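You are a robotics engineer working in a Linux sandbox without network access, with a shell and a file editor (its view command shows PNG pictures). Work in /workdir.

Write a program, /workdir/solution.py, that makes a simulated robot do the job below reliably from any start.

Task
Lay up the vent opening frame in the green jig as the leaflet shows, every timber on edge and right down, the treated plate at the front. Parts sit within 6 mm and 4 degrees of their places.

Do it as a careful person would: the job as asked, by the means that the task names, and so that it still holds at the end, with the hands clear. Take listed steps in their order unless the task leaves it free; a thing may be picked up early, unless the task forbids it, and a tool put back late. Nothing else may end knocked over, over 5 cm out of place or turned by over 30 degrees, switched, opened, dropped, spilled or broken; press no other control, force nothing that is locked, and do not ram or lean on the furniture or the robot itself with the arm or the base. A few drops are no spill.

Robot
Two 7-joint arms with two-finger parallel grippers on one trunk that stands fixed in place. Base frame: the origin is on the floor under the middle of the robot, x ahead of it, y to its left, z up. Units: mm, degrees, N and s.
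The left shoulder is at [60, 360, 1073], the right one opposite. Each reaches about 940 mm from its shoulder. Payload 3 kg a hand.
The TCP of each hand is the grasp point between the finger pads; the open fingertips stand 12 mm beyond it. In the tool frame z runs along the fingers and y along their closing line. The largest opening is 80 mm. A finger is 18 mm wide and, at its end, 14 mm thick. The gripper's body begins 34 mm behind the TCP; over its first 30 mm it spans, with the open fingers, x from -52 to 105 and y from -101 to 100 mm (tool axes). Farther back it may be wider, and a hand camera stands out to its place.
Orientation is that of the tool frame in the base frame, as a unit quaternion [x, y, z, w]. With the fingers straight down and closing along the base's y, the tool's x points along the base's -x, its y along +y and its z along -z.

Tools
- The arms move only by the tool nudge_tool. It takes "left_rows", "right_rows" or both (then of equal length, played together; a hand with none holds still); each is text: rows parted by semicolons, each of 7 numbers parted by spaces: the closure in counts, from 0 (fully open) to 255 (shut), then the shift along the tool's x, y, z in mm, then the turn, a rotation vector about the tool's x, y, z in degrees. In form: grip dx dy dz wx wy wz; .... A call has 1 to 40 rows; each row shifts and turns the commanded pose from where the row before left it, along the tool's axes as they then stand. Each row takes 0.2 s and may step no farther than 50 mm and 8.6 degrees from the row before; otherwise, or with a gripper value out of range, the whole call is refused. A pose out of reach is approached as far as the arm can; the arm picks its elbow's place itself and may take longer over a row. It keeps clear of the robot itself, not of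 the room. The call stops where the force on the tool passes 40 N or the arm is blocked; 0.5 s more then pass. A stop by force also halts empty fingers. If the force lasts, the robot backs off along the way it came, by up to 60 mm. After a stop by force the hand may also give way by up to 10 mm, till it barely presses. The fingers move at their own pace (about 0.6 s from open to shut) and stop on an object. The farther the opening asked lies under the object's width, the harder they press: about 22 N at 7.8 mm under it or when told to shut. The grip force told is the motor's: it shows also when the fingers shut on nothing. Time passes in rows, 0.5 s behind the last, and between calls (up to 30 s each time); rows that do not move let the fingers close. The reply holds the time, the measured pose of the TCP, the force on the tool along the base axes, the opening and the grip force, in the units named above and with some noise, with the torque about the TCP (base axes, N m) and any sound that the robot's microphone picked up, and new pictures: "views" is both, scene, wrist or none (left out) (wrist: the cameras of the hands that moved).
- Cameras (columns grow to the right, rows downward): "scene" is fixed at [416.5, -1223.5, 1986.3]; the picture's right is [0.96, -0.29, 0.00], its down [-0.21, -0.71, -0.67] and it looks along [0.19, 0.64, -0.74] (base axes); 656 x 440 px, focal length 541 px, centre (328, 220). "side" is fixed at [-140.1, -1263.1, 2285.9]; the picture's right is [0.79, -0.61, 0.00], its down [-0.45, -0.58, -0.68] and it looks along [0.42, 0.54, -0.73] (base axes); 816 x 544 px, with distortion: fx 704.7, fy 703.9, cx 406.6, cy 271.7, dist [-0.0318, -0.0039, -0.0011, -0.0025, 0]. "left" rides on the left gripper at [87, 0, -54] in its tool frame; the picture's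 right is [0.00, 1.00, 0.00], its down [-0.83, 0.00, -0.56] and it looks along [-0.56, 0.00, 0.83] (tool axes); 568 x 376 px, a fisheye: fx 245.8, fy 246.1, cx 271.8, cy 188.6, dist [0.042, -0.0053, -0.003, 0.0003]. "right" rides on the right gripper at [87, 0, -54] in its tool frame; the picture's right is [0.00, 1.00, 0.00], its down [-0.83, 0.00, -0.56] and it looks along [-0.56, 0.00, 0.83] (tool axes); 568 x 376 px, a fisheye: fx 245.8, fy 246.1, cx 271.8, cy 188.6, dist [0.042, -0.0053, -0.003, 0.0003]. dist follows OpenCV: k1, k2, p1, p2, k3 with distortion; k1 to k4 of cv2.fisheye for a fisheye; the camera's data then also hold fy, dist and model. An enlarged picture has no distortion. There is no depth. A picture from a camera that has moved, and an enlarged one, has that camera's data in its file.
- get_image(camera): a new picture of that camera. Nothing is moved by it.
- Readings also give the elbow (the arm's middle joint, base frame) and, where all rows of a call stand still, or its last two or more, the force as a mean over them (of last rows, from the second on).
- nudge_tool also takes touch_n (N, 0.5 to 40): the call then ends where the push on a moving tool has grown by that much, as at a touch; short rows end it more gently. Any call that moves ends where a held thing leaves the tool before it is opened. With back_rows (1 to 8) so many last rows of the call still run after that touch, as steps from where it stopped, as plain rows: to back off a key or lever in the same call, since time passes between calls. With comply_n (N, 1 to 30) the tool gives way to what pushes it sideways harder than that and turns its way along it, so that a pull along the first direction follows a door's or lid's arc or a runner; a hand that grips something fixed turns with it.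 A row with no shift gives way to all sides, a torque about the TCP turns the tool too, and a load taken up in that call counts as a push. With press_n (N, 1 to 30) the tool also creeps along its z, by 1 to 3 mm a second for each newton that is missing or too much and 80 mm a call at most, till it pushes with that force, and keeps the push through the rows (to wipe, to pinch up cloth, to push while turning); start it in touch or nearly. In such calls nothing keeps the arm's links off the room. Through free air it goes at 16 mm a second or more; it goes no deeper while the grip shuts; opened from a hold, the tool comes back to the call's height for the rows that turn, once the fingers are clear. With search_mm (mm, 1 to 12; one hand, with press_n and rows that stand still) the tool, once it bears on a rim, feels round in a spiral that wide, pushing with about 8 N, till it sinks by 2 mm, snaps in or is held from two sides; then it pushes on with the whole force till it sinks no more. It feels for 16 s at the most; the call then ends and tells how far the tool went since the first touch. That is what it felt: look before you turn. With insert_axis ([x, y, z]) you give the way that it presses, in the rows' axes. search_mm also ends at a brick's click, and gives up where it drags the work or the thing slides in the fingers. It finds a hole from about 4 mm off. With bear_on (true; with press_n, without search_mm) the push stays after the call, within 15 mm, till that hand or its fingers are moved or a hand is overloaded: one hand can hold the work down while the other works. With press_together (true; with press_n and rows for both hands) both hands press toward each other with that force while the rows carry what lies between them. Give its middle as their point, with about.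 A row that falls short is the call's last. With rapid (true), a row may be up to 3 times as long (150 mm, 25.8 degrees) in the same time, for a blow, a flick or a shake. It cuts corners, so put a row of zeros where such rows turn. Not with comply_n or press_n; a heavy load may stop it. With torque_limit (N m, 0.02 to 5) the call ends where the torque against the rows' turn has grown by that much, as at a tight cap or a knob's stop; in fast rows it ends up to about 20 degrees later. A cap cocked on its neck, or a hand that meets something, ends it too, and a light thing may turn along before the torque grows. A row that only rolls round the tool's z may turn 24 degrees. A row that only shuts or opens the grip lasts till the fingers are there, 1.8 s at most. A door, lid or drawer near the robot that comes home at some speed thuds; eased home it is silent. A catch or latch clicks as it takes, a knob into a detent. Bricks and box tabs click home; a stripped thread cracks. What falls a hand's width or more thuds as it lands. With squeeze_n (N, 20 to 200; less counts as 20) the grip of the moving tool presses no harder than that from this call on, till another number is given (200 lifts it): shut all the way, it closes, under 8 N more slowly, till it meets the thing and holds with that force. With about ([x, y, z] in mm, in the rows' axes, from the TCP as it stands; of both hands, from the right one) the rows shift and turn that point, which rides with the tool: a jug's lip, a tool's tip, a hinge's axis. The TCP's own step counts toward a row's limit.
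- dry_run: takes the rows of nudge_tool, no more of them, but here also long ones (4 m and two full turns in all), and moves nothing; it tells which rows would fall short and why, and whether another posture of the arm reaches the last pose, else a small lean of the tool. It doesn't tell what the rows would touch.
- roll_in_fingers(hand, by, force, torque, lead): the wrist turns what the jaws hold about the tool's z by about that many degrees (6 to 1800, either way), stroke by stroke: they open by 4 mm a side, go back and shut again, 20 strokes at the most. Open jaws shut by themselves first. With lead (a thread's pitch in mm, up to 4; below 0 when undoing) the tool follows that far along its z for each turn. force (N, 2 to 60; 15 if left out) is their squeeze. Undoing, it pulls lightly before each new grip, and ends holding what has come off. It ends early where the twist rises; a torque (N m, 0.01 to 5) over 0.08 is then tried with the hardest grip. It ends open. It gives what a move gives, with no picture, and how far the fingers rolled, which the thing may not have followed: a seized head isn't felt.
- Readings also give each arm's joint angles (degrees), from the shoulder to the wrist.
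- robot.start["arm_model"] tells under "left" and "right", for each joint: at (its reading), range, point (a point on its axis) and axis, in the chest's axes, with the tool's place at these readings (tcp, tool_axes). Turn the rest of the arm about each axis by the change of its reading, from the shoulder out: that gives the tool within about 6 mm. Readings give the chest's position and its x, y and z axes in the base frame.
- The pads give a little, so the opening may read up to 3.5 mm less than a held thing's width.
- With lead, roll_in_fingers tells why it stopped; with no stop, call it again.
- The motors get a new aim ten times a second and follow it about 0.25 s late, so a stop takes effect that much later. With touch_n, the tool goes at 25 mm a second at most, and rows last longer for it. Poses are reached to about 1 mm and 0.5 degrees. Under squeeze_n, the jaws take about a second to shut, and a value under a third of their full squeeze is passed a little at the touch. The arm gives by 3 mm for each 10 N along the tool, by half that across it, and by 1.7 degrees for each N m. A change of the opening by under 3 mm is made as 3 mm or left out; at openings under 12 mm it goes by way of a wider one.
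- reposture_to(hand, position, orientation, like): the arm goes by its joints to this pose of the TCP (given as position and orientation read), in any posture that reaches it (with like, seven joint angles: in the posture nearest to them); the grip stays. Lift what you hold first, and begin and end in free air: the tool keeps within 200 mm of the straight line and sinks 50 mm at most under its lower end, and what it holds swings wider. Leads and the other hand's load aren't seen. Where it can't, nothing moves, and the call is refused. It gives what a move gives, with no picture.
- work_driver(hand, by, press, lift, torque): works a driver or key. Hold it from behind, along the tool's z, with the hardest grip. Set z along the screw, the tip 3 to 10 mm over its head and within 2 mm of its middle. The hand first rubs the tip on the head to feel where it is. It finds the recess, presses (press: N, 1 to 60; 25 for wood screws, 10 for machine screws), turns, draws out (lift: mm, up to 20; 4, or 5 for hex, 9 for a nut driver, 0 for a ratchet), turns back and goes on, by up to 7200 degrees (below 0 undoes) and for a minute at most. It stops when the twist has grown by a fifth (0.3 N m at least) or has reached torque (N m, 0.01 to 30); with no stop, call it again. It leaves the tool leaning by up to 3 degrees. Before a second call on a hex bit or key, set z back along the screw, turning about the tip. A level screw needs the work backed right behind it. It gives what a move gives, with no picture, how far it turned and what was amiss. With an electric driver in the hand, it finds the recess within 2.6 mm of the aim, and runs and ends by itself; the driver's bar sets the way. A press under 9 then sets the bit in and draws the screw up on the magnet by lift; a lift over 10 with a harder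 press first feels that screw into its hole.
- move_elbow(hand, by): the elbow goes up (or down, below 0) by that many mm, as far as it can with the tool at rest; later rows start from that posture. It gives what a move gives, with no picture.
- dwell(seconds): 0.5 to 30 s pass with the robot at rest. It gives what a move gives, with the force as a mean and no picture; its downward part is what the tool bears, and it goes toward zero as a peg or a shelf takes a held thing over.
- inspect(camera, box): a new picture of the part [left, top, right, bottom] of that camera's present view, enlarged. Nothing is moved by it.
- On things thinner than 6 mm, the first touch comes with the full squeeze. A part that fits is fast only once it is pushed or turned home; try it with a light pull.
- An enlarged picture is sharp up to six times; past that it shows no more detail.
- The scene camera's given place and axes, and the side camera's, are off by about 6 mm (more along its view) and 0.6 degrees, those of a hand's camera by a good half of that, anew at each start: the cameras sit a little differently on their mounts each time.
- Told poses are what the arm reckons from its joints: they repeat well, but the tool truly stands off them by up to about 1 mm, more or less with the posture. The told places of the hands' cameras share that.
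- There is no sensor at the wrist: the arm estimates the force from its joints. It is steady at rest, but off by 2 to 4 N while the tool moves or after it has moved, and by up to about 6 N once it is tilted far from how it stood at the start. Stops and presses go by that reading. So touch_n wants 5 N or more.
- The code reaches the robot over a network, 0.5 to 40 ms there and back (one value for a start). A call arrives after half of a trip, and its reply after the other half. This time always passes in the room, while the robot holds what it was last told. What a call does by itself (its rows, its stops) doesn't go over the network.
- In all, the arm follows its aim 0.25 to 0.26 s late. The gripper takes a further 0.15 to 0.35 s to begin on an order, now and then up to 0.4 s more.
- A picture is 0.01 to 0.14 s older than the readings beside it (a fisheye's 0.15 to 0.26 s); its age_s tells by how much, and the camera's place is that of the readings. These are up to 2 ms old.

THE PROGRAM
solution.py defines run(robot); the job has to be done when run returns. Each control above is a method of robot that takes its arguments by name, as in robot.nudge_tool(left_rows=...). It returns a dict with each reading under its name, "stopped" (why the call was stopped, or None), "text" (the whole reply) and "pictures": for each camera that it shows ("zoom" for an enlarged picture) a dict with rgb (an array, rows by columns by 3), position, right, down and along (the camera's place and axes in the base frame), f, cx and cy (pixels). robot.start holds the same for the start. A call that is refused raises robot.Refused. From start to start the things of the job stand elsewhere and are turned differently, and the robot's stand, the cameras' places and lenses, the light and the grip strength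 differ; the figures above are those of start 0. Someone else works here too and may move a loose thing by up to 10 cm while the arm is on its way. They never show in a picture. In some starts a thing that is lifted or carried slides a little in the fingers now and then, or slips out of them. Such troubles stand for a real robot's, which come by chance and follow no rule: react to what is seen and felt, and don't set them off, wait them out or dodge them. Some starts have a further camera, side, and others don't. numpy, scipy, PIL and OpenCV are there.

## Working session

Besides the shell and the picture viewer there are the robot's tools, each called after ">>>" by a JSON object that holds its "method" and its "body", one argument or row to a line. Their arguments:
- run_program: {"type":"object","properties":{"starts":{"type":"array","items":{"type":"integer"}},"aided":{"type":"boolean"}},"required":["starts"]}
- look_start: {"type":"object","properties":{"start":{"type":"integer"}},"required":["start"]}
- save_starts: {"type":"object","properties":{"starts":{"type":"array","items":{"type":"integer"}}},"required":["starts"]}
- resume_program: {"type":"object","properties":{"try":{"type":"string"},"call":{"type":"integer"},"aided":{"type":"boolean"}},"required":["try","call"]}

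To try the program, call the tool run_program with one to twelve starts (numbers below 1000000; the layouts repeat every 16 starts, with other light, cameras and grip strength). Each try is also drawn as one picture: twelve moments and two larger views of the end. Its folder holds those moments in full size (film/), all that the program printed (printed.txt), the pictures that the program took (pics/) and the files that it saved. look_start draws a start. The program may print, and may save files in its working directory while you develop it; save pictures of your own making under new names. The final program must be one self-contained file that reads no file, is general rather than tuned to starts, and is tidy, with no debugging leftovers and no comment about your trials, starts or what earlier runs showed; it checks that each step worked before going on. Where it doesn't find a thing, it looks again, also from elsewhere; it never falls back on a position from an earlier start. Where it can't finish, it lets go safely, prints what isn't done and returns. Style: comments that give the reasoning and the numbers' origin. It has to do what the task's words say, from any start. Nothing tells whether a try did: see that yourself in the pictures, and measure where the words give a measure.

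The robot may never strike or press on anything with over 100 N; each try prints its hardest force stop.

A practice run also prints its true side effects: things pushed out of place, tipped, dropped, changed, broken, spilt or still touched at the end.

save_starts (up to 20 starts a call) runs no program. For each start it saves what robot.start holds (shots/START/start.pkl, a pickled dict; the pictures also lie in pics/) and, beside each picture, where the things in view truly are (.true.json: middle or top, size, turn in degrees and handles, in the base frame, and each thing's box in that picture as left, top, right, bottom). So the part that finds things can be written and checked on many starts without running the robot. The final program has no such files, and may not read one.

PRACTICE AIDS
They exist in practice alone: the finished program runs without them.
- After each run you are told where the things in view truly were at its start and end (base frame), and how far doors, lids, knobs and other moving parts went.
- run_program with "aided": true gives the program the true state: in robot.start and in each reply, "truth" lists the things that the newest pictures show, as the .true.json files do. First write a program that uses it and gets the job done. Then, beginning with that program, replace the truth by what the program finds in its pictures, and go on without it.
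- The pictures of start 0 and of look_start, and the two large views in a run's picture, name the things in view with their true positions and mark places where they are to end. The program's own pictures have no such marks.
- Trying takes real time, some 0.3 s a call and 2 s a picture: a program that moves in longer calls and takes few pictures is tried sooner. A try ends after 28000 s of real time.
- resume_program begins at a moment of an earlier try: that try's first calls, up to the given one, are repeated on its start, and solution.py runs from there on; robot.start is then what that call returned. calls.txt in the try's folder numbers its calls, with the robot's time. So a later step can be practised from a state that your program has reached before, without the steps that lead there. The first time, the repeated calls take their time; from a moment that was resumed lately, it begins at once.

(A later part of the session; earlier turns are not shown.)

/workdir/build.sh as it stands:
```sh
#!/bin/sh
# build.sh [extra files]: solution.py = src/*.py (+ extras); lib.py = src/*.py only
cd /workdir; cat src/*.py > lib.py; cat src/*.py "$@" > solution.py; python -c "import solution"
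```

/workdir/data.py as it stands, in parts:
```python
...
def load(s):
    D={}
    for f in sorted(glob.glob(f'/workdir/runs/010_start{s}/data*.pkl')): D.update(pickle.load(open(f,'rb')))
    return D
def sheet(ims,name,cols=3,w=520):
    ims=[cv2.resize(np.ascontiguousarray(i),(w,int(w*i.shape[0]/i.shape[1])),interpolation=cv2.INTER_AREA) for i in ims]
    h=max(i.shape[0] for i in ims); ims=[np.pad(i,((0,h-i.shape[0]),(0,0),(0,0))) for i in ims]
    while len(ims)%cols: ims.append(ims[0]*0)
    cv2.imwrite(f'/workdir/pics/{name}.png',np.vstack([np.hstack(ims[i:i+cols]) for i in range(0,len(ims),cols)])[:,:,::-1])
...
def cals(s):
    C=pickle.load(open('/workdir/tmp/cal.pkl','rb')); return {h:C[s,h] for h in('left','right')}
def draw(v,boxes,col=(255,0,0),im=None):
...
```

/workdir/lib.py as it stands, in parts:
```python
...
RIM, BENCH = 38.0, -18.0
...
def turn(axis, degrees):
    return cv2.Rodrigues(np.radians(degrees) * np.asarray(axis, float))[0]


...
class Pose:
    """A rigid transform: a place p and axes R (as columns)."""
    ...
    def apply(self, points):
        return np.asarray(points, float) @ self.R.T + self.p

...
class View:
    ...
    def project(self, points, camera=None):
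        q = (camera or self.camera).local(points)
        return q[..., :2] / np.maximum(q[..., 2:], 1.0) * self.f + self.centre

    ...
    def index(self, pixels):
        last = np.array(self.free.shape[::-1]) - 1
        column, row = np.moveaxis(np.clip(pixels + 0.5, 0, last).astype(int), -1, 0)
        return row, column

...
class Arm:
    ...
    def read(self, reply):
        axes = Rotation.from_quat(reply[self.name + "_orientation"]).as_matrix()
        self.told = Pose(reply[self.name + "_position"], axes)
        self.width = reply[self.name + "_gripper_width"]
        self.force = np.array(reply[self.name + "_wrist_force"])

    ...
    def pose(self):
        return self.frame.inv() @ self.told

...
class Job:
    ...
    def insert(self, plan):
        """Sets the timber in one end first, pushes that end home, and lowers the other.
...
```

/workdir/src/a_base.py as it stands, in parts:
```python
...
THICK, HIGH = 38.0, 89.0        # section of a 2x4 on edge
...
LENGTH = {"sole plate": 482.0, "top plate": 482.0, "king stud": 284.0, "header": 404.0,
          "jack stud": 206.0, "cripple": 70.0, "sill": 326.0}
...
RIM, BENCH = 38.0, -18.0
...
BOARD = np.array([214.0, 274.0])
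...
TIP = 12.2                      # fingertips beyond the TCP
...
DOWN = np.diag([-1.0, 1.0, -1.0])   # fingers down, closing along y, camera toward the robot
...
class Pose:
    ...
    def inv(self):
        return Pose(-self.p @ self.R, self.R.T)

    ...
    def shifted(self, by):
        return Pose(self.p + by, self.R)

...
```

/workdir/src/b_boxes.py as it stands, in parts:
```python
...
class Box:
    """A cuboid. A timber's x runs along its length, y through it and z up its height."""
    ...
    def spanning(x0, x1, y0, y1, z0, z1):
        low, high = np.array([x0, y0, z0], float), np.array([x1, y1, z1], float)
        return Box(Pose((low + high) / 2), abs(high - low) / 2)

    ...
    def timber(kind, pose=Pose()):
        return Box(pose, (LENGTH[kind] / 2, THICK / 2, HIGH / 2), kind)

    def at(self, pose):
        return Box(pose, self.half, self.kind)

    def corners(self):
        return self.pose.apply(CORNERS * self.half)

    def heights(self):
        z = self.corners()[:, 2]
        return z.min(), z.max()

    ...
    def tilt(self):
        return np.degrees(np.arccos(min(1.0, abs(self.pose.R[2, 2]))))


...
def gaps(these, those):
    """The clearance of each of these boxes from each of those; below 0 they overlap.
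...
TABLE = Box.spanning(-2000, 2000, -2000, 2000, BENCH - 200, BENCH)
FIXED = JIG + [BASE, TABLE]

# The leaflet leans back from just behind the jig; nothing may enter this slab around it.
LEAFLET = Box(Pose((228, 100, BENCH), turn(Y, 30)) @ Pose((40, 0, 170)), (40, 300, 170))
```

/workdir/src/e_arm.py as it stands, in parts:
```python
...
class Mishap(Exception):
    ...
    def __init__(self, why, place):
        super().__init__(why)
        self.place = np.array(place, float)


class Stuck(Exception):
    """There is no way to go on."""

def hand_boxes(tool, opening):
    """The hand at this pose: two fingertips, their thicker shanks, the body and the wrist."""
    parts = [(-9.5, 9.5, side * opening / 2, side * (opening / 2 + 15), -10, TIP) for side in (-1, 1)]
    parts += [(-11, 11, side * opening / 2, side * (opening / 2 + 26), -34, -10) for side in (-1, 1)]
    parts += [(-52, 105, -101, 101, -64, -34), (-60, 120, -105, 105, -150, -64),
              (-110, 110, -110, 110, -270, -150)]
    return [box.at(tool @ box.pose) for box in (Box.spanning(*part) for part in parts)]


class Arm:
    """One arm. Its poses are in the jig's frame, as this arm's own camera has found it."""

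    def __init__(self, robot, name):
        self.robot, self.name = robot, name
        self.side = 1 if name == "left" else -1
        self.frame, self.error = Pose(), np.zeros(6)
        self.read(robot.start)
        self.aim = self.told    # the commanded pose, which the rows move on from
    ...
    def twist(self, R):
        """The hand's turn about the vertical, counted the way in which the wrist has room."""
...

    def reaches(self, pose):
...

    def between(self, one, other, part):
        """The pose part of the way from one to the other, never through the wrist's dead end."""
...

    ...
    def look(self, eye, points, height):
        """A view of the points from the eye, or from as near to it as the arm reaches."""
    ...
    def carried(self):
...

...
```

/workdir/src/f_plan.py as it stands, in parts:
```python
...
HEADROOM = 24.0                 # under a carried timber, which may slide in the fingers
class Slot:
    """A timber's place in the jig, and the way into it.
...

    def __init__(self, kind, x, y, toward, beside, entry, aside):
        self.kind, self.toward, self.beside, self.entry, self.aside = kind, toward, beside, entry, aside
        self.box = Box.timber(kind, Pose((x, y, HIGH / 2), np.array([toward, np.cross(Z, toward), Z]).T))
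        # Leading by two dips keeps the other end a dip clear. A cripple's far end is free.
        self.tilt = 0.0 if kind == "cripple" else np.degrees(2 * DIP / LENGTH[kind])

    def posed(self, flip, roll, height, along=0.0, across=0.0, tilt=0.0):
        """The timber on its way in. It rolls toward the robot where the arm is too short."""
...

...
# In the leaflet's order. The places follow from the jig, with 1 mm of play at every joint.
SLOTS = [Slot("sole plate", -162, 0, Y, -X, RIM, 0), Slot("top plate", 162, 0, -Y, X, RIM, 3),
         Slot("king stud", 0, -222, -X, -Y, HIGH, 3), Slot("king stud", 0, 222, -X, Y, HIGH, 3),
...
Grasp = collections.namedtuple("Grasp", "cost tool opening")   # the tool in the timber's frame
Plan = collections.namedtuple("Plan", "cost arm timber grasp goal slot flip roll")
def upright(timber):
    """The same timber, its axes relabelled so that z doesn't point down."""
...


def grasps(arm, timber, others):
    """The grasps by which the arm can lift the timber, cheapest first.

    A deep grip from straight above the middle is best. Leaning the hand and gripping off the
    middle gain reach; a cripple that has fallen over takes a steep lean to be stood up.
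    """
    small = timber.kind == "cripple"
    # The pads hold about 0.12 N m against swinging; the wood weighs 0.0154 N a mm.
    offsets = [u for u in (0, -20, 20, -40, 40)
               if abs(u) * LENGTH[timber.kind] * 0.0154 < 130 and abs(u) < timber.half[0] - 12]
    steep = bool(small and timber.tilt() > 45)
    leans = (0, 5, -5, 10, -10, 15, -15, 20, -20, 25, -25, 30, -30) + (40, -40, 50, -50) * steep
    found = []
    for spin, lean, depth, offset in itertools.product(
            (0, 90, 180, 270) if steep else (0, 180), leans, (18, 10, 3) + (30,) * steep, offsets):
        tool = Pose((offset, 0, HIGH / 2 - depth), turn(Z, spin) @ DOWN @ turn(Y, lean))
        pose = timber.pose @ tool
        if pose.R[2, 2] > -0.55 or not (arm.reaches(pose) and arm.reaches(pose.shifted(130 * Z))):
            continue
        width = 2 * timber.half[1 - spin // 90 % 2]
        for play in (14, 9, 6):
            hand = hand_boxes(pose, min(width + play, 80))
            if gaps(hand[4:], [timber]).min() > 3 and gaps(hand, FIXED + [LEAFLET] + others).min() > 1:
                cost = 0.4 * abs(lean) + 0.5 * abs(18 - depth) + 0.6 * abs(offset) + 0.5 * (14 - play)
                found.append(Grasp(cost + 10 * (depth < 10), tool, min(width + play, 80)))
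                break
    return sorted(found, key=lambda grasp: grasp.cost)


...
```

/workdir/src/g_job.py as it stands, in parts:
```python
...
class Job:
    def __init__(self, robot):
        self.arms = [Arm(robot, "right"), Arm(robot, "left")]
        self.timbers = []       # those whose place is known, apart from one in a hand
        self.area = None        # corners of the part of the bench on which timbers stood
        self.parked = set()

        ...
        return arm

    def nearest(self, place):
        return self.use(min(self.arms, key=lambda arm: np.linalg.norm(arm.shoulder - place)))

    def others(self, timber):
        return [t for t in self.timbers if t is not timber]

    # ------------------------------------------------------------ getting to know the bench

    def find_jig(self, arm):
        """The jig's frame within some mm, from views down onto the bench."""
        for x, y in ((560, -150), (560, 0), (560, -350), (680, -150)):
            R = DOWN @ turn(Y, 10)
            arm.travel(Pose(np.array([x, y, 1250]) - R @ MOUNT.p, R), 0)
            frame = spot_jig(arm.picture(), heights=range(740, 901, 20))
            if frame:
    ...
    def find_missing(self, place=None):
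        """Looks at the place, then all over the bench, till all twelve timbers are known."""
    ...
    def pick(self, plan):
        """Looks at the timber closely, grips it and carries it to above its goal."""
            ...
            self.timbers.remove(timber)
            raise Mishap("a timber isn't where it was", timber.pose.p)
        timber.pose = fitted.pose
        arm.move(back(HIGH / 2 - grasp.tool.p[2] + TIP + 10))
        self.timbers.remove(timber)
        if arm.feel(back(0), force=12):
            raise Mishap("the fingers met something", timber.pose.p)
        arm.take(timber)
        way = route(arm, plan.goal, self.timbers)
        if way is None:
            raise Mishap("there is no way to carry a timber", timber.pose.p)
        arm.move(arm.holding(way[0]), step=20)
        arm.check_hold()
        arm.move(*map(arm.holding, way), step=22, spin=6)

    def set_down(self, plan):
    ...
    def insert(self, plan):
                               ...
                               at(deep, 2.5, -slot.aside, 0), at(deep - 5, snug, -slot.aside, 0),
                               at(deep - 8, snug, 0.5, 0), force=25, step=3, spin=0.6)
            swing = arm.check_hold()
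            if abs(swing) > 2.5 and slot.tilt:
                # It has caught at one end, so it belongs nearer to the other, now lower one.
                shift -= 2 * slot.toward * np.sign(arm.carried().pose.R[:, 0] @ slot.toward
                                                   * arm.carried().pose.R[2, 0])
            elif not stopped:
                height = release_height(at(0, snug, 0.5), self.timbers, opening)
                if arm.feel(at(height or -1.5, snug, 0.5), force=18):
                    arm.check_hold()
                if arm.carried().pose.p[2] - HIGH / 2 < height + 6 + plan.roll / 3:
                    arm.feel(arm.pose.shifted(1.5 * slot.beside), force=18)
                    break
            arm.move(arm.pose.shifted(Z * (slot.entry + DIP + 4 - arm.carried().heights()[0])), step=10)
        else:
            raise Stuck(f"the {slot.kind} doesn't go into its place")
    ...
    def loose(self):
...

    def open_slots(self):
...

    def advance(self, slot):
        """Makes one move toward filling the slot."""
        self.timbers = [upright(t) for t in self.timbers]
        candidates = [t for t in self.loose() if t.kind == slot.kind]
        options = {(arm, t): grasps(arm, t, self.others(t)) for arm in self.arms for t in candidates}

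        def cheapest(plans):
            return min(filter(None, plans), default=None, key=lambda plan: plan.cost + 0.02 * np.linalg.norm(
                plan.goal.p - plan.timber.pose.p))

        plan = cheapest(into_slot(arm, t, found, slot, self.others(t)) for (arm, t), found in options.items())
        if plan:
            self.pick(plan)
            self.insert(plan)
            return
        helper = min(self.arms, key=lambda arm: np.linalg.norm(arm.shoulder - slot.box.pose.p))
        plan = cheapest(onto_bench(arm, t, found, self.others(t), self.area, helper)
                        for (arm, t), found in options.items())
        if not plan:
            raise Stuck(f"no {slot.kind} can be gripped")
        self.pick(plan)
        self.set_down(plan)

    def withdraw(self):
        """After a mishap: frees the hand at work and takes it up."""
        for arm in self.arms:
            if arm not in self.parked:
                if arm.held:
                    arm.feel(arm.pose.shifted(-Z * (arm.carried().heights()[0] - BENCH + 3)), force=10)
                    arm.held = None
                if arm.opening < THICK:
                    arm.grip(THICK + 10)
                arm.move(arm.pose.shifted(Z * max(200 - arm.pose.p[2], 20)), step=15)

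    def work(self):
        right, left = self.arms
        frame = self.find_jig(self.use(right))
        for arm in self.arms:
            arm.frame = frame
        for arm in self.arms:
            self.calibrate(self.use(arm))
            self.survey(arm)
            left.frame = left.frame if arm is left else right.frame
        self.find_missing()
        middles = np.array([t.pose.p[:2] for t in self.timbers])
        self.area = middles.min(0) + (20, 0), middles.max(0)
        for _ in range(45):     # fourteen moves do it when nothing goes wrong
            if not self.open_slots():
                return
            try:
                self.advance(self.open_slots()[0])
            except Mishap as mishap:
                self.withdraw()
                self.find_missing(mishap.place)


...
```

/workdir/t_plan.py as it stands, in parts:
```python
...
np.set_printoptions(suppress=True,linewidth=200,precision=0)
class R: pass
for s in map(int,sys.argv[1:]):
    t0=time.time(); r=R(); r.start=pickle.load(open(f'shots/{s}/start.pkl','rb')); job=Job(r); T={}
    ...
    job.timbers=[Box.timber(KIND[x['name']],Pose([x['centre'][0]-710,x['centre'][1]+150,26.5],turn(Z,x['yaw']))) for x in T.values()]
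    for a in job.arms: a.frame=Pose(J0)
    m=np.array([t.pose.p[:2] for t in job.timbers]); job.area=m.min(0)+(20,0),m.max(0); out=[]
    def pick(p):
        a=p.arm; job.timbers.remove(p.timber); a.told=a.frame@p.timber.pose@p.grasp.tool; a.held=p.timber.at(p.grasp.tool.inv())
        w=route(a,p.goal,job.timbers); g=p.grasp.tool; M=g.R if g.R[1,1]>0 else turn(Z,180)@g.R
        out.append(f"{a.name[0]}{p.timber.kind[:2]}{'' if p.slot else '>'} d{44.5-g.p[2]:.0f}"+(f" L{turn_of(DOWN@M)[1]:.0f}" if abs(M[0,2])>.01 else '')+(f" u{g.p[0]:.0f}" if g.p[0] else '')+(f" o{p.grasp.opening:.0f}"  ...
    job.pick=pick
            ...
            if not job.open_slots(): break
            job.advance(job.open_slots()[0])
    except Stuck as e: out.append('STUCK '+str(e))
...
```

```bash
cd /workdir; cat t_cal.py t_sur.py t_mess.py t_hand.py; python - <<'E'
from data import *
D=load(0); print(list(D.keys()))
ims=[]
for s in (0,1,3,5,6,9,10,13):
    D=load(s); k=[k for k in D if 'cal' in k.lower()]
    ims.append(D[k[0]]['pic']['rgb'])
print(k,ims[0].shape)
sheet(ims,'a',4,400)
E
```

```text
from lib import *; from data import *; import time,pickle
C={}
for s in (0,1,3,5,6,9,10,13):
    D=load(s)
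    for h in('right','left'):
        V=[View(D[f'cal{h}{i}']['pic'],D[f'cal{h}{i}']['tool'][0],80) for i in range(6)]
        f,e,m=calibrate(V,Pose([710,-150,D['touch'+h][2]-TIP-RIM]),True)
        C[s,h]=(f.p,f.R,e)
pickle.dump(C,open('tmp/cal.pkl','wb'))
from lib import *; from data import *; import time,sys
np.set_printoptions(suppress=True,linewidth=200)
for s in map(int,sys.argv[2:]):
    D=load(s); cal=cals(s); ims=[]
    for h,sg in(('right',-1),('left',1)):
        t=time.time()
        V=[view(D,f'sur{h}{i}',cal) for i in range(4)]
        T={str(x):x for i in range(4) for x in D[f'sur{h}{i}']['truth'] if x['name'] in KIND and (x['centre'][1]+150)*sg>0}.values()
        kinds=['top plate','king stud','king stud','header','header','jack stud','jack stud','cripple','cripple','cripple','sill']
        F=search(kinds,V,Box.spanning(-400,400,sg*270,sg*720,BENCH-5,140),[],sys.argv[1]=='1')
        out=[]
        for b in F:
            x=min(T,key=lambda x:np.linalg.norm(np.array(x['centre'])-J0-b.pose.p)); d=b.pose.p+J0-x['centre']
            ok=LENGTH[KIND[x['name']]]==LENGTH[b.kind] and np.linalg.norm(d)<4 and b.tilt()<4
            out.append(f"{b.kind[:3]} {b.score:.0f}"+('' if ok else f" BAD{d.round()} t{b.tilt():.0f}"))
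        print(s,h[0],len(T),round(time.time()-t),' | '.join(out))
        ims+=[draw(V[1],F),np.dstack([V[1].edge_maps().max(0)*255]*3).astype(np.uint8)]
    sheet(ims,'a',2,800)
from lib import *; from data import *; import time,sys
np.set_printoptions(suppress=True,linewidth=200)
ims=[]
for s in map(int,sys.argv[1:]):
    D=load(s); cal=cals(s)
    for k in (1,2,4,5):
        if f'mess{k}_0' not in D: continue
        t=time.time(); V=[view(D,f'mess{k}_{i}',cal) for i in range(5)]
        T=list({str(x):x for i in range(5) for x in D[f'mess{k}_{i}']['truth'] if x['name'] in KIND}.values())
        mid=np.mean([v.camera.p for v in V],0)*[1,1,0]+[0,(50 if D[f'mess{k}_0']['hand']=='right' else -50),0]
        known=[]; lost=[]
        for x in T:
            c=np.array(x['centre'])-J0+[-1,0,0]
            if x['tilt']==0 and abs(c[2]-26)<1.5 and x['name']!='': known.append(Box.timber(KIND[x['name']],Pose(c,turn(Z,x['yaw']))))
            elif (abs(c-mid)[:2]<200).all(): lost.append((KIND[x['name']],c,x['tilt']))
        if not lost: continue
        F=search([l[0] for l in lost],V,Box(Pose(mid+[0,0,90]),(380,380,115)),known,True)
        out=[]
        for kind,c,tilt in lost:
            b=min([b for b in F if LENGTH[b.kind]==LENGTH[kind]],key=lambda b:np.linalg.norm(b.pose.p-c),default=None)
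            out.append(f'{kind[:3]} t{tilt} '+('MISSING' if b is None else f'{b.score:.0f} d{np.linalg.norm(b.pose.p-c):.0f} dt{b.tilt()-min(tilt,180-tilt):.0f}'+(' BAD' if np.linalg.norm(b.pose.p-c)>6 else '')))
        print(s,k,round(time.time()-t),' | '.join(out),flush=True)
        if any('BAD' in o or 'MISS' in o for o in out):
            im=draw(V[0],F,im=draw(V[0],known,(0,0,255))); cv2.putText(im,f'{s} {k}',(5,25),0,1,(255,255,0),2); cv2.imwrite(f'pics/m{s}_{k}.png',im[:,:,::-1])
import lib
from lib import *; from data import *; import time,sys
np.set_printoptions(suppress=True,linewidth=200,precision=1)
lib.CHAMFER=float(sys.argv[1]); O=[]; G=[]
for s in (0,1,3,5,6,9,10,13):
    D=load(s); cal=cals(s)
    for k,n in enumerate(['treated sole plate','top plate','king stud','cripple block','header piece','jack stud']):
        if f'shut{k}' not in D: continue
        d=D[f'shut{k}']; tool=Pose(*d['tool']); x=min([x for x in d['truth'] if x['name']==n],key=lambda x:np.linalg.norm(x['centre']-tool.p))
        fr=Pose(*cal[d['hand']][:2]); c=np.array(x['centre'])-J0; c[2]=26.5
        if x['tilt']>2: continue
        V=[view(D,f'{a}{k}',cal) for a in('end','hover')]
        b,sh=refine(Box.timber(KIND[n],Pose(c,turn(Z,x['yaw']))),V,free=(0,1,5)); G.append((k==0,greenness(b,V)))
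        h=(fr.inv()@tool).inv()@b.pose; held=b.at(Pose(h.p*[1,0,1],DOWN))
        for a in('shut','held'):
            if f'{a}{k}' not in D: continue
            d=D[f'{a}{k}']; tool=Pose(*d['tool']); v=View(d['pic'],tool.p,d['width'],tool,cal[d['hand']][2])
            f,best=in_fingers(held,v); r=((f.pose.p-held.pose.p)[2],turn_of(f.pose.R@DOWN.T)[1],best); O.append(r)
            if abs(r[0])>1.6 or abs(r[1])>.9 or best<.33: print(s,n,a,np.array(r)*[1,1,10])
O=np.array(O); print(sys.argv[1],'median',np.median(O,0).round(2)*[1,1,10],'green',min(g for i,g in G if i),max(g for i,g in G if not i))
['start', 'calright0', 'calright1', 'calright2', 'calright3', 'calright4', 'calright5', 'touchright', 'surright0', 'surright1', 'surright2', 'surright3', 'calleft0', 'calleft1', 'calleft2', 'calleft3', 'calleft4', 'calleft5', 'touchleft', 'surleft0', 'surleft1', 'surleft2', 'surleft3', 'end0', 'hover0', 'open0', 'shut0', 'held0', 'end1', 'hover1', 'open1', 'shut1', 'held1', 'mess1_0', 'mess1_1', 'mess1_2', 'mess1_3', 'mess1_4', 'end2', 'hover2', 'end3', 'hover3', 'open3', 'shut3', 'held3', 'end4', 'hover4', 'open4', 'shut4', 'held4', 'mess4_0', 'mess4_1', 'mess4_2', 'mess4_3', 'mess4_4', 'end5', 'hover5', 'open5', 'shut5', 'held5', 'mess5_0', 'mess5_1', 'mess5_2', 'mess5_3', 'mess5_4']
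['calright0', 'calright1', 'calright2', 'calright3', 'calright4', 'calright5', 'calleft0', 'calleft1', 'calleft2', 'calleft3', 'calleft4', 'calleft5'] (568, 568, 3)
```

```bash
cd /workdir; python - <<'E'
from data import *
ims=[]
for s in (0,1,5,6,9,13):
    D=load(s)
    for k in ('calright0','calleft0'): ims.append(D[k]['pic']['rgb'])
    print(s,D['calright0']['tool'][0],D['calright0']['pic']['f'],D['calleft0']['tool'][0])
sheet(ims,'a',4,400)
E
```

```text
0 [ 656.6 -210.3 1079.3] 268.4 [ 653.9  -84.1 1080.8]
1 [ 656.2 -210.  1079.5] 268.4 [ 654.9  -82.7 1082.4]
5 [ 656.7 -210.3 1079.3] 268.4 [ 653.2  -86.4 1078.5]
6 [ 655.9 -209.9 1079.7] 268.4 [ 654.   -85.5 1077.9]
9 [ 656.6 -209.7 1078.7] 268.4 [ 656.2  -83.6 1081.6]
13 [ 656.3 -209.9 1079.3] 268.4 [ 653.6  -85.7 1078.9]
```

View /workdir/pics/a.png

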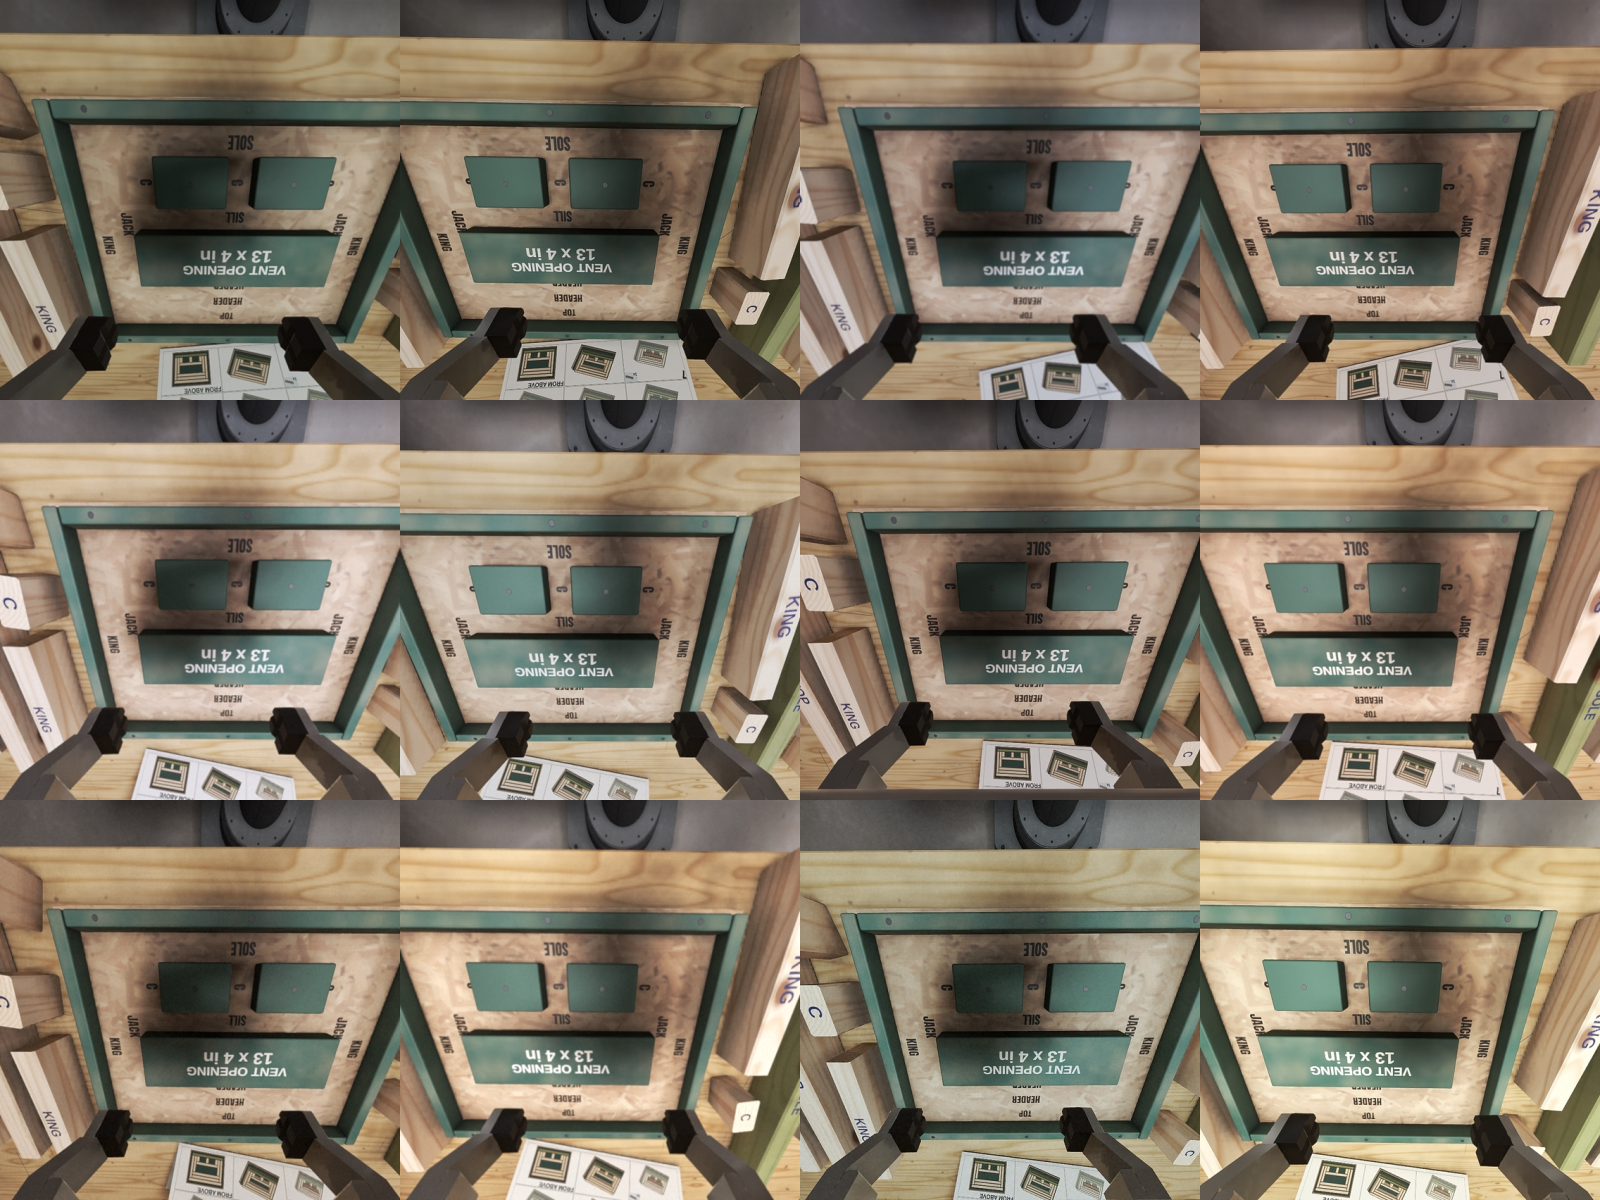

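```bash
cd /workdir; python - <<'E'
import re
p='src/b_boxes.py'; s=open(p).read()
i=s.index('\n# The leaflet leans'); s=s[:i]; open(p,'w').write(s)
p='src/c_view.py'; s=open(p).read()
s+='''

def find_leaflet(views):
    """A box round the leaflet, an A3 sheet that leans back by 30 degrees behind the jig.

    Its outline is where paper, which has much blue in it, meets wood, which has little.
    """
    half, lean = np.array([210.0, 148.0]), Pose(R=turn(Y, 30)) @ Pose((0, 0, 148))
    rim = [(u, -1) for u in np.linspace(-0.95, 0.95, 12)]
    rim += [(u, v) for u in (-1, 1) for v in np.linspace(-0.9, 0.9, 8)]
    best = np.array([320.0, 50.0, 0.0])
    for steps, band in (((20, 25, 5), 20), ((4, 5, 1), 8)):
        inner, outer = (lean.apply(np.insert(rim * (half + b), 0, 0, 1)) for b in (-band, band))
        places = best + np.array(list(itertools.product(range(-7, 8), repeat=3))) * steps
        turned = Rotation.from_euler("z", -places[:, 2], degrees=True).as_matrix()
        feet = np.insert(places[:, None, :2], 2, BENCH, 2)
        score = 0.0
        for view in views:
            paper, wood = (view.index(view.project(p @ turned + feet)) for p in (inner, outer))
            step = np.clip(view.log[paper][..., 2] - view.log[wood][..., 2], -0.3, 0.3)
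            white = view.log[paper] @ (-1, 0, 1) > -0.2
            score = score + (np.minimum(step, 0.3 * white) * view.free[paper] * view.free[wood]).sum(1)
        best = places[score.argmax()]
    sheet = Pose((*best[:2], BENCH), turn(Z, best[2])) @ lean
    return Box(sheet @ Pose((30, 0, 0)), (38, *(half + 10)))
'''
open(p,'w').write(s)
E
sed -i 's/^LEAFLET.*//' src/b_boxes.py; ./build.sh
cat > t_leaf.py <<'E'
from lib import *; from data import *; import time
np.set_printoptions(suppress=True,linewidth=200,precision=0)
ims=[]
for s in (0,1,3,5,6,9,10,13):
    D=load(s); cal=cals(s)
    for h in('right','left'):
        t=time.time(); V=[view(D,f'cal{h}{i}',cal) for i in range(6)]
        b=find_leaflet(V); sh=b.at(b.pose@Pose((-30,0,0))); sh.half=np.array([0,210,148])
        print(s,h,round(time.time()-t,1),sh.corners()[[2,0]][:,:2].round().tolist())
        ims.append(draw(V[0],[sh])[300:])
sheet(ims,'a',4,400)
E
python t_leaf.py
```

```text
0 right 0.2 [[234.0, 258.0], [286.0, -158.0]]
0 left 0.2 [[232.0, 395.0], [232.0, -25.0]]
1 right 0.2 [[298.0, 258.0], [46.0, -78.0]]
1 left 0.2 [[236.0, 410.0], [324.0, -0.0]]
3 right 0.2 [[262.0, 284.0], [306.0, -134.0]]
3 left 0.2 [[244.0, 200.0], [332.0, -210.0]]
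5 right 0.2 [[406.0, 207.0], [290.0, -197.0]]
5 left 0.2 [[17.0, 46.0], [287.0, -276.0]]
6 right 0.2 [[283.0, 310.0], [269.0, -110.0]]
6 left 0.2 [[317.0, 318.0], [259.0, -98.0]]
9 right 0.2 [[359.0, 290.0], [265.0, -120.0]]
9 left 0.1 [[377.0, 291.0], [255.0, -111.0]]
10 right 0.2 [[307.0, 70.0], [285.0, -350.0]]
10 left 0.2 [[307.0, 170.0], [285.0, -250.0]]
13 right 0.2 [[384.0, 260.0], [296.0, -150.0]]
13 left 0.2 [[376.0, 251.0], [296.0, -161.0]]
```

```bash
cd /workdir; python - <<'E'
p='src/c_view.py'; s=open(p).read()
s=s.replace("""            white = view.log[paper] @ (-1, 0, 1) > -0.2
""","""            white = np.ptp(view.log[paper], axis=-1) < 0.25
""")
open(p,'w').write(s)

p='src/e_arm.py'; s=open(p).read()
a=s.index('def hand_boxes'); b=s.index('class Arm:')
s=s[:a]+'''def hand_boxes(tool, opening):
    """The hand at this pose: the fingers, their backs, which taper by 12 degrees, then the
    gripper's body, the camera and the wrist."""
    parts = [Box(Pose((0, side * (opening / 2 + 7), -11)), (9.5, 7, 11 + TIP)) for side in (-1, 1)]
    parts += [Box(Pose((0, side * (opening / 2 + 13), -12), turn(X, side * 12)), (10.5, 7, 23))
              for side in (-1, 1)]
    parts += [Box.spanning(-52, 105, -101, 101, -64, -34), Box.spanning(-60, 120, -105, 105, -150, -64),
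              Box.spanning(-110, 110, -110, 110, -270, -150)]
    return [box.at(tool @ box.pose) for box in parts]


'''+s[b:]
open(p,'w').write(s)

p='src/f_plan.py'; s=open(p).read()
s=s.replace('''    def __init__(self, kind, x, y, toward, beside, entry, aside):
        self.kind, self.toward, self.beside, self.entry, self.aside = kind, toward, beside, entry, aside
''','''    def __init__(self, step, kind, x, y, toward, beside, entry, aside):
        self.step, self.kind, self.toward, self.beside = step, kind, toward, beside
        self.entry, self.aside = entry, aside
''')
a=s.index('SLOTS = ['); b=s.index('Grasp = ')
s=s[:a]+'''SLOTS = [Slot(1, "sole plate", -162, 0, Y, -X, RIM, 0),
         Slot(2, "top plate", 162, 0, -Y, X, RIM, 3),
         Slot(3, "king stud", 0, -222, -X, -Y, HIGH, 3),
         Slot(3, "king stud", 0, 222, -X, Y, HIGH, 3),
         Slot(4, "header", 123, 0, -Y, X, HIGH, 4),
         Slot(5, "header", 84, 0, -Y, X, HIGH, 4),
         Slot(6, "jack stud", -39, 183, -X, Y, HIGH, 4),
         Slot(6, "jack stud", -39, -183, -X, -Y, HIGH, 4),
         Slot(7, "cripple", -107, 144, -X, Y, HIGH, 4),
         Slot(7, "cripple", -107, 0, -X, 0 * Y, HIGH, 0),
         Slot(7, "cripple", -107, -144, -X, -Y, HIGH, 4),
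         Slot(8, "sill", -52, 0, -Y, -X, HIGH, 4)]

'''+s[b:]
a=s.index('def grasps(')
s=s[:a]+'''def grasps(arm, timber, solids):
    """The grasps by which the arm can lift the timber, cheapest first.

    A deep grip from straight above the middle is best. Leaning the hand and gripping off the
    middle gain reach; a cripple that has fallen over takes a steep lean to be stood up.
    """
    # The pads hold about 0.12 N m against swinging; the wood weighs 0.0154 N a mm.
    offsets = [u for u in (0, -10, 10, -20, 20, -40, 40)
               if abs(u) * LENGTH[timber.kind] * 0.0154 < 90 and abs(u) < timber.half[0] - 12]
    steep = bool(timber.kind == "cripple" and timber.tilt() > 45)
    leans = [*range(-30, 31, 5)] + [-50, -40, 40, 50] * steep
    found = []
    for spin, lean, depth, offset in itertools.product(
            range(0, 360, 90 if steep else 180), leans, (18, 12, 5) + (30,) * steep, offsets):
        tool = Pose((offset, 0, HIGH / 2 - depth), turn(Z, spin) @ DOWN @ turn(Y, lean))
        pose = timber.pose @ tool
        if pose.R[2, 2] > -0.55 or not (arm.reaches(pose) and arm.reaches(pose.shifted(130 * Z))):
            continue
        width = 2 * timber.half[1 - spin // 90 % 2]
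        for play in (14, 9, 6):
            hand = hand_boxes(pose, min(width + play, 80))
            if gaps(hand[4:], [timber]).min() > 3 and gaps(hand, solids).min() > 1:
                cost = 0.4 * abs(lean) + abs(18 - depth) + 0.6 * abs(offset) + 0.5 * (14 - play)
                found.append(Grasp(cost + 20 * (depth < 10), tool, min(width + play, 80)))
                break
    return sorted(found, key=lambda grasp: grasp.cost)


def release_height(tool, solids, opening):
    """How far above this pose the hand must stay, as its fingers don't fit between timbers."""
    return next((h for h in range(60)
                 if gaps(hand_boxes(tool.shifted(h * Z), opening), solids).min() > 2), np.inf)


def effort(arm, timber, grasp, goal):
    """The cost of a grasp, and of carrying and turning the timber with it."""
    swing = arm.twist((timber.pose @ grasp.tool).R) - arm.twist((goal @ grasp.tool).R)
    return grasp.cost + 0.1 * abs(swing) + 0.1 * np.linalg.norm(goal.p - timber.pose.p)


def into_slot(arm, timber, options, slot, solids):
    """The plans that take the timber straight to the slot."""
    for grasp, flip in itertools.product(options, (0, 180)):
        if abs(grasp.tool.R[1, 1]) < 0.9:
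            continue
        for roll in (0, 3, 6, 9, 12) if slot.toward[1] else (0,):
            goal = slot.posed(flip, roll, HIGH + HEADROOM + 5, -4, -slot.aside, slot.tilt)
            down = slot.posed(flip, roll, 0) @ grasp.tool
            if arm.reaches(goal @ grasp.tool) and arm.reaches(down):
                drop = release_height(down, solids, THICK + 10)
                if drop < 30:
                    cost = effort(arm, timber, grasp, goal) + 1.5 * roll + 0.5 * drop
                    yield Plan(cost, arm, timber, grasp, goal, slot, flip, roll)
                break


def onto_bench(arm, timber, options, solids, area, helper):
    """The plans that stand the timber on a free spot of the area, near the helper arm."""
    (x0, y0), (x1, y1) = area
    spots = [timber.at(Pose((x, y, BENCH + HIGH / 2), turn(Z, heading)))
             for x in np.arange(x0, x1, 20) for y in np.arange(y0, y1, 15)
             for heading in (0, -15, 15, -30, 30, 90) if abs(y) > BOARD[1] + 30]
    things = [solid for solid in solids if solid is not TABLE]
    room = np.concatenate([gaps(spots[i:i + 500], things).min(1) for i in range(0, len(spots), 500)])

    def price(spot, gap):
        # Within 740 mm of its shoulder, an arm takes a timber from straight above.
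        beyond = np.linalg.norm((spot.pose.p - helper.shoulder)[:2]) - 740
        return 2 * max(beyond, 0) + 2 * max(35 - gap, 0)

    priced = sorted(((price(spot, gap), spot) for spot, gap in zip(spots, room) if gap > 14),
                    key=lambda pair: pair[0] + 0.1 * np.linalg.norm(pair[1].pose.p - timber.pose.p))

    def plans():
        for (extra, spot), grasp, flip in itertools.product(priced, options[:12], (0, 180)):
            goal = spot.pose @ Pose(R=turn(Z, flip))
            down = goal @ grasp.tool
            if (arm.reaches(down) and arm.reaches(down.shifted(130 * Z))
                    and gaps(hand_boxes(down, grasp.opening), solids).min() > 4):
                yield Plan(extra + effort(arm, timber, grasp, goal), arm, timber, grasp, goal, None, flip, 0)

    return itertools.islice(plans(), 400) if options else ()


def route(arm, timber, tool, goal, solids):
    """The timber's poses from where it is to above the goal, as low as is safe.

    It turns before it travels if it can: across the rows it has the most to rest on. To
    swing clear of the leaflet it may first have to be drawn toward the robot.
    """
    def raised(pose, level):
        return pose.shifted(Z * max(level - timber.at(pose).heights()[0], 0))

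    def clear(one, other):
        tools = [arm.between(one @ tool, other @ tool, part) for part in np.linspace(0, 1, 25)]
        return (all(map(arm.reaches, tools))
                and gaps([timber.at(t @ tool.inv()) for t in tools], solids).min() > HEADROOM - 1
                and gaps([b for t in tools[::2] for b in hand_boxes(t, THICK)], solids).min() > 8)

    lowest = max(timber.heights()[0] + HEADROOM, BENCH + 2 * HEADROOM)
    levels = {round(max(solid.heights()[1] + HEADROOM, lowest)) for solid in solids}
    for level, pull, part in itertools.product(sorted(levels), (0, 70, 140), (0, 0.5, 1)):
        start, end = raised(timber.pose, level), raised(goal, level)
        back = start.shifted(-pull * X)
        middle = raised(Pose([*(back.p + part * (end.p - back.p))[:2], 0], end.R), level)
        if clear(back, middle) and clear(middle, end) and (not pull or clear(start, back)):
            return start, back, middle, end
    return None
'''
open(p,'w').write(s)

p='src/g_job.py'; s=open(p).read()
s=s.replace('''        self.area = None ''','''        self.leaflet = None
        self.area = None ''')
s=s.replace('''    # ------------------------------------------------------------ getting to know''','''    def solids(self, timber=None):
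        """All that the hand and this timber must keep clear of."""
        return FIXED + [self.leaflet] + self.others(timber)

    # ------------------------------------------------------------ getting to know''')
s=s.replace("way = route(arm, plan.goal, self.timbers)","way = route(arm, arm.carried(), arm.held.pose.inv(), plan.goal, self.solids())")
s=s.replace("release_height(at(0, snug, 0.5), self.timbers, opening)","release_height(at(0, snug, 0.5), self.solids(), opening)")
a=s.index('    def advance('); b=s.index('    def withdraw(')
s=s[:a]+'''    def best(self, plans):
        """The cheapest of the plans for which there is a route; a high route costs more."""
        best = None
        for plan in sorted(plans, key=lambda plan: plan.cost)[:40]:
            if best and plan.cost >= best.cost - 5:
                break
            way = route(plan.arm, plan.timber, plan.grasp.tool, plan.goal, self.solids(plan.timber))
            if way:
                cost = plan.cost + 0.5 * max(way[0].p[2] - plan.goal.p[2] - HIGH - HEADROOM, 0)
                best = plan._replace(cost=cost) if not best or cost < best.cost else best
        return best

    def advance(self):
        """Makes one move toward filling a slot of the leaflet's next step."""
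        self.timbers = [upright(t) for t in self.timbers]
        slots = [slot for slot in self.open_slots() if slot.step == self.open_slots()[0].step]
        options = [(arm, t, grasps(arm, t, self.solids(t)))
                   for arm in self.arms for t in self.loose() if t.kind == slots[0].kind]
        plan = self.best(plan for arm, t, found in options for slot in slots
                         for plan in into_slot(arm, t, found, slot, self.solids(t)))
        if plan:
            self.pick(plan)
            self.insert(plan)
            return
        helper = min(self.arms, key=lambda arm: np.linalg.norm(arm.shoulder - slots[0].box.pose.p))
        plan = self.best(plan for arm, t, found in options
                         for plan in onto_bench(arm, t, found, self.solids(t), self.area, helper))
        if not plan:
            raise Stuck(f"no {slots[0].kind} can be gripped")
        self.pick(plan)
        self.set_down(plan)

'''+s[b:]
s=s.replace("self.advance(self.open_slots()[0])","self.advance()")
s=s.replace('''        self.find_missing()
        middles''','''        self.leaflet = find_leaflet([left.look(np.array([-80, y, 400]), [(400, 50, 100), (500, 50, 260)], 200)
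                                     for y in (200, 20)])
        self.find_missing()
        middles''')
open(p,'w').write(s)

s=open('t_plan.py').read()
s=s.replace("w=route(a,p.goal,job.timbers)","w=route(a,p.timber,p.grasp.tool,p.goal,job.solids())").replace("job.advance(job.open_slots()[0])","job.advance()")
s=s.replace("    for a in job.arms: a.frame","""    bl,br=np.array(LF[s],float).reshape(2,2); d=bl-br
    job.leaflet=Box(Pose((*(bl+br)/2,BENCH),turn(Z,np.degrees(np.arctan2(-d[0],d[1]))))@Pose(R=turn(Y,30))@Pose((30,0,148)),(38,220,158))
    for a in job.arms: a.frame""")
s=s.replace("class R: pass","""class R: pass
LF={0:(231,265,279,-159),1:(227,291,373,-105),2:(231,222,354,-163),3:(250,294,329,-119),8:(313,178,262,-240),15:(379,215,344,-201),4:(208,316,327,-87),5:(405,186,286,-217),6:(293,321,262,-98),7:(370,184,314,-233),9:(333,300,239,-109),10:(282,163,286,-257),11:(374,225,304,-189),12:(252,240,316,-175),13:(390,251,312,-162),14:(253,377,234,-43)}""")
s=s.replace("""(f" h{w[1].p[2]-44.5:.0f}" if w""","""(f" h{w[0].p[2]-44.5:.0f}"*int(w[0].p[2]>160)+(f" p{(w[0].p-w[1].p)[0]:.0f}" if (w[0].p-w[1].p)[0] else '') if w""")
open('t_plan.py','w').write(s)
E
./build.sh; export OMP_NUM_THREADS=1; (python t_plan.py 0 1 2 3 4 5 6 7 > tmp/o1 2>&1 &  python t_plan.py 8 9 10 11 12 13 14 15 > tmp/o2 2>&1; wait); cat tmp/o1 tmp/o2
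```

```text
0 12 25 lso d18|rto d18 L10 r9|rki d18 L-5|rki d18 L5 p140|rhe d12 r3|lhe> d18|rhe d12|lja d12|lja> d18|rja d12 p70|rcr d18 L-5|rcr d12|lcr d12|rsi d12 L-10
1 12 29 lso d18 t176|rto d18 r12|rki d18 t180|rki d18 L-5|rhe d12 r3|lhe> d18|rhe d12|lja d12|lja> d18|rja d12 p70|rcr d18 L-5|rcr d12|lcr d12 u-10|rsi d12 L-10 u-10
2 12 25 lso d18 t178|rto d18 r12|rki d18|rki d18 L5 p140|rhe d12 r3|lhe> d18|rhe d12|lja d12|lja> d18 L-5|rja d12 p70|rcr d18 L-10|rcr d12|STUCK no cripple can be gripped
3 12 24 lso d18 t178|rto d18 r12|rki d18 t183 p140|rki d12 L-5|rhe d12 r3|lhe> d18|rhe d12|lja d12|lja> d18 L-5|rja d12 p70|rcr d18|rcr d12|lcr d5 L10 u-10 t179|rsi d12
4 12 9 lso d18 L-5 u-10 h275|STUCK no top plate can be gripped
5 12 32 lso d18|rto d18 L10 o44 r9|lki d18 t174|rki d18 L10 t179|rhe d12 r3|lhe> d18 p70|rhe d12|lja d12|lja> d5 L25 u-10 t184|rja d12 p140|rcr d18|rcr d12|lcr d12 L-5|rsi d12
6 12 26 lso d18 t178|rto d18 r12|rki d18 L-5|rki d18 L5 p140|rhe d12 r3|lhe> d5 o44|rhe d12|lja d12|lja> d18|rja d12 p70|rcr d12|rcr d12|STUCK no cripple can be gripped
7 12 35 lso d18 o44|rto d18 L10 r9|rki d18 L5 p140|rki d12 L-5|rhe d12 r3|lhe> d18 p70|rhe d12|lja d12|lja> d18|rja d12 p70|rcr d12|rcr d12|lcr d12 u-20|rsi d12
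8 12 40 lso d18 o47|rto d18 r12|lki d18 t179 p140|rki d18 L-5|rhe d12 r3|lhe> d18|rhe d12|lja d12|lja> d5 L25 t165|rja d12 p70|rcr d12|rcr d12|lcr d12 u-20|rsi d12
9 12 31 lso d18 t177|rto d18 L10 o44 r9 p140|lki d18 L10 p140|rki d18 L10 t181|rhe d12 r3|lhe> d18 p70|rhe d12|lja d12|lja> d18|rja d12 p70|rcr d12|rcr d12|lcr d12|rsi d12
10 12 27 lso d18|rto d18 r12 t176|lki d18 t181 p140|rki d18 L10 t180|rhe d12 r3|lhe> d18|rhe d12|lja d12|lja> d18|rja d12 p70|rcr d12|rcr d12|lcr d12 u-20|rsi d12
11 12 25 lso d18|rto d18 L10 r9|lki d18 t180|rki d18 L10 t179|rhe d12 L-10 r3 p70|lhe> d18|rhe d12|lja d12|lja> d18 L-5|rja d12 p70|rcr d18 L-5|rcr d12|lcr d5 L10 t193|rsi d12
12 12 6 lso d18 o44|rto d18 L10 r9|lki d18 t173|rki d18 L-5|lhe> d18 p70|rhe d12 r3|STUCK no header can be gripped
13 12 24 lso d18|rto d5 L10 o44 r9|lki d18 t184|rki d12 L-5|rhe d12 r3|lhe> d18|rhe d12|lja d12|lja> d18 L10 t160|rja d12 p70|rcr d12|rcr d12|STUCK no cripple can be gripped
14 12 38 lso d12 o44 t179|rto d18 L-5 r12|rki d18 L10 t181|lki d18 L10 p140|rhe d12 L-5 r3 p70|lhe> d18 o47|rhe d12|lja d12|lja> d18 L10 t187|rja d12 p70|rcr d12|rcr d12|lcr d5 L10 u-20 t175|rsi d12
15 12 26 lso d18 t176|rto d18 L10 r9|lki d18 t181|rki d18 L10 t179|rhe d12 r3|lhe> d18|rhe d12|lja d12|lja> d18 L-5|rja d12 p70|rcr d18|rcr d12|lcr d5 L10 u-20 t179|rsi d12 L-5
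```

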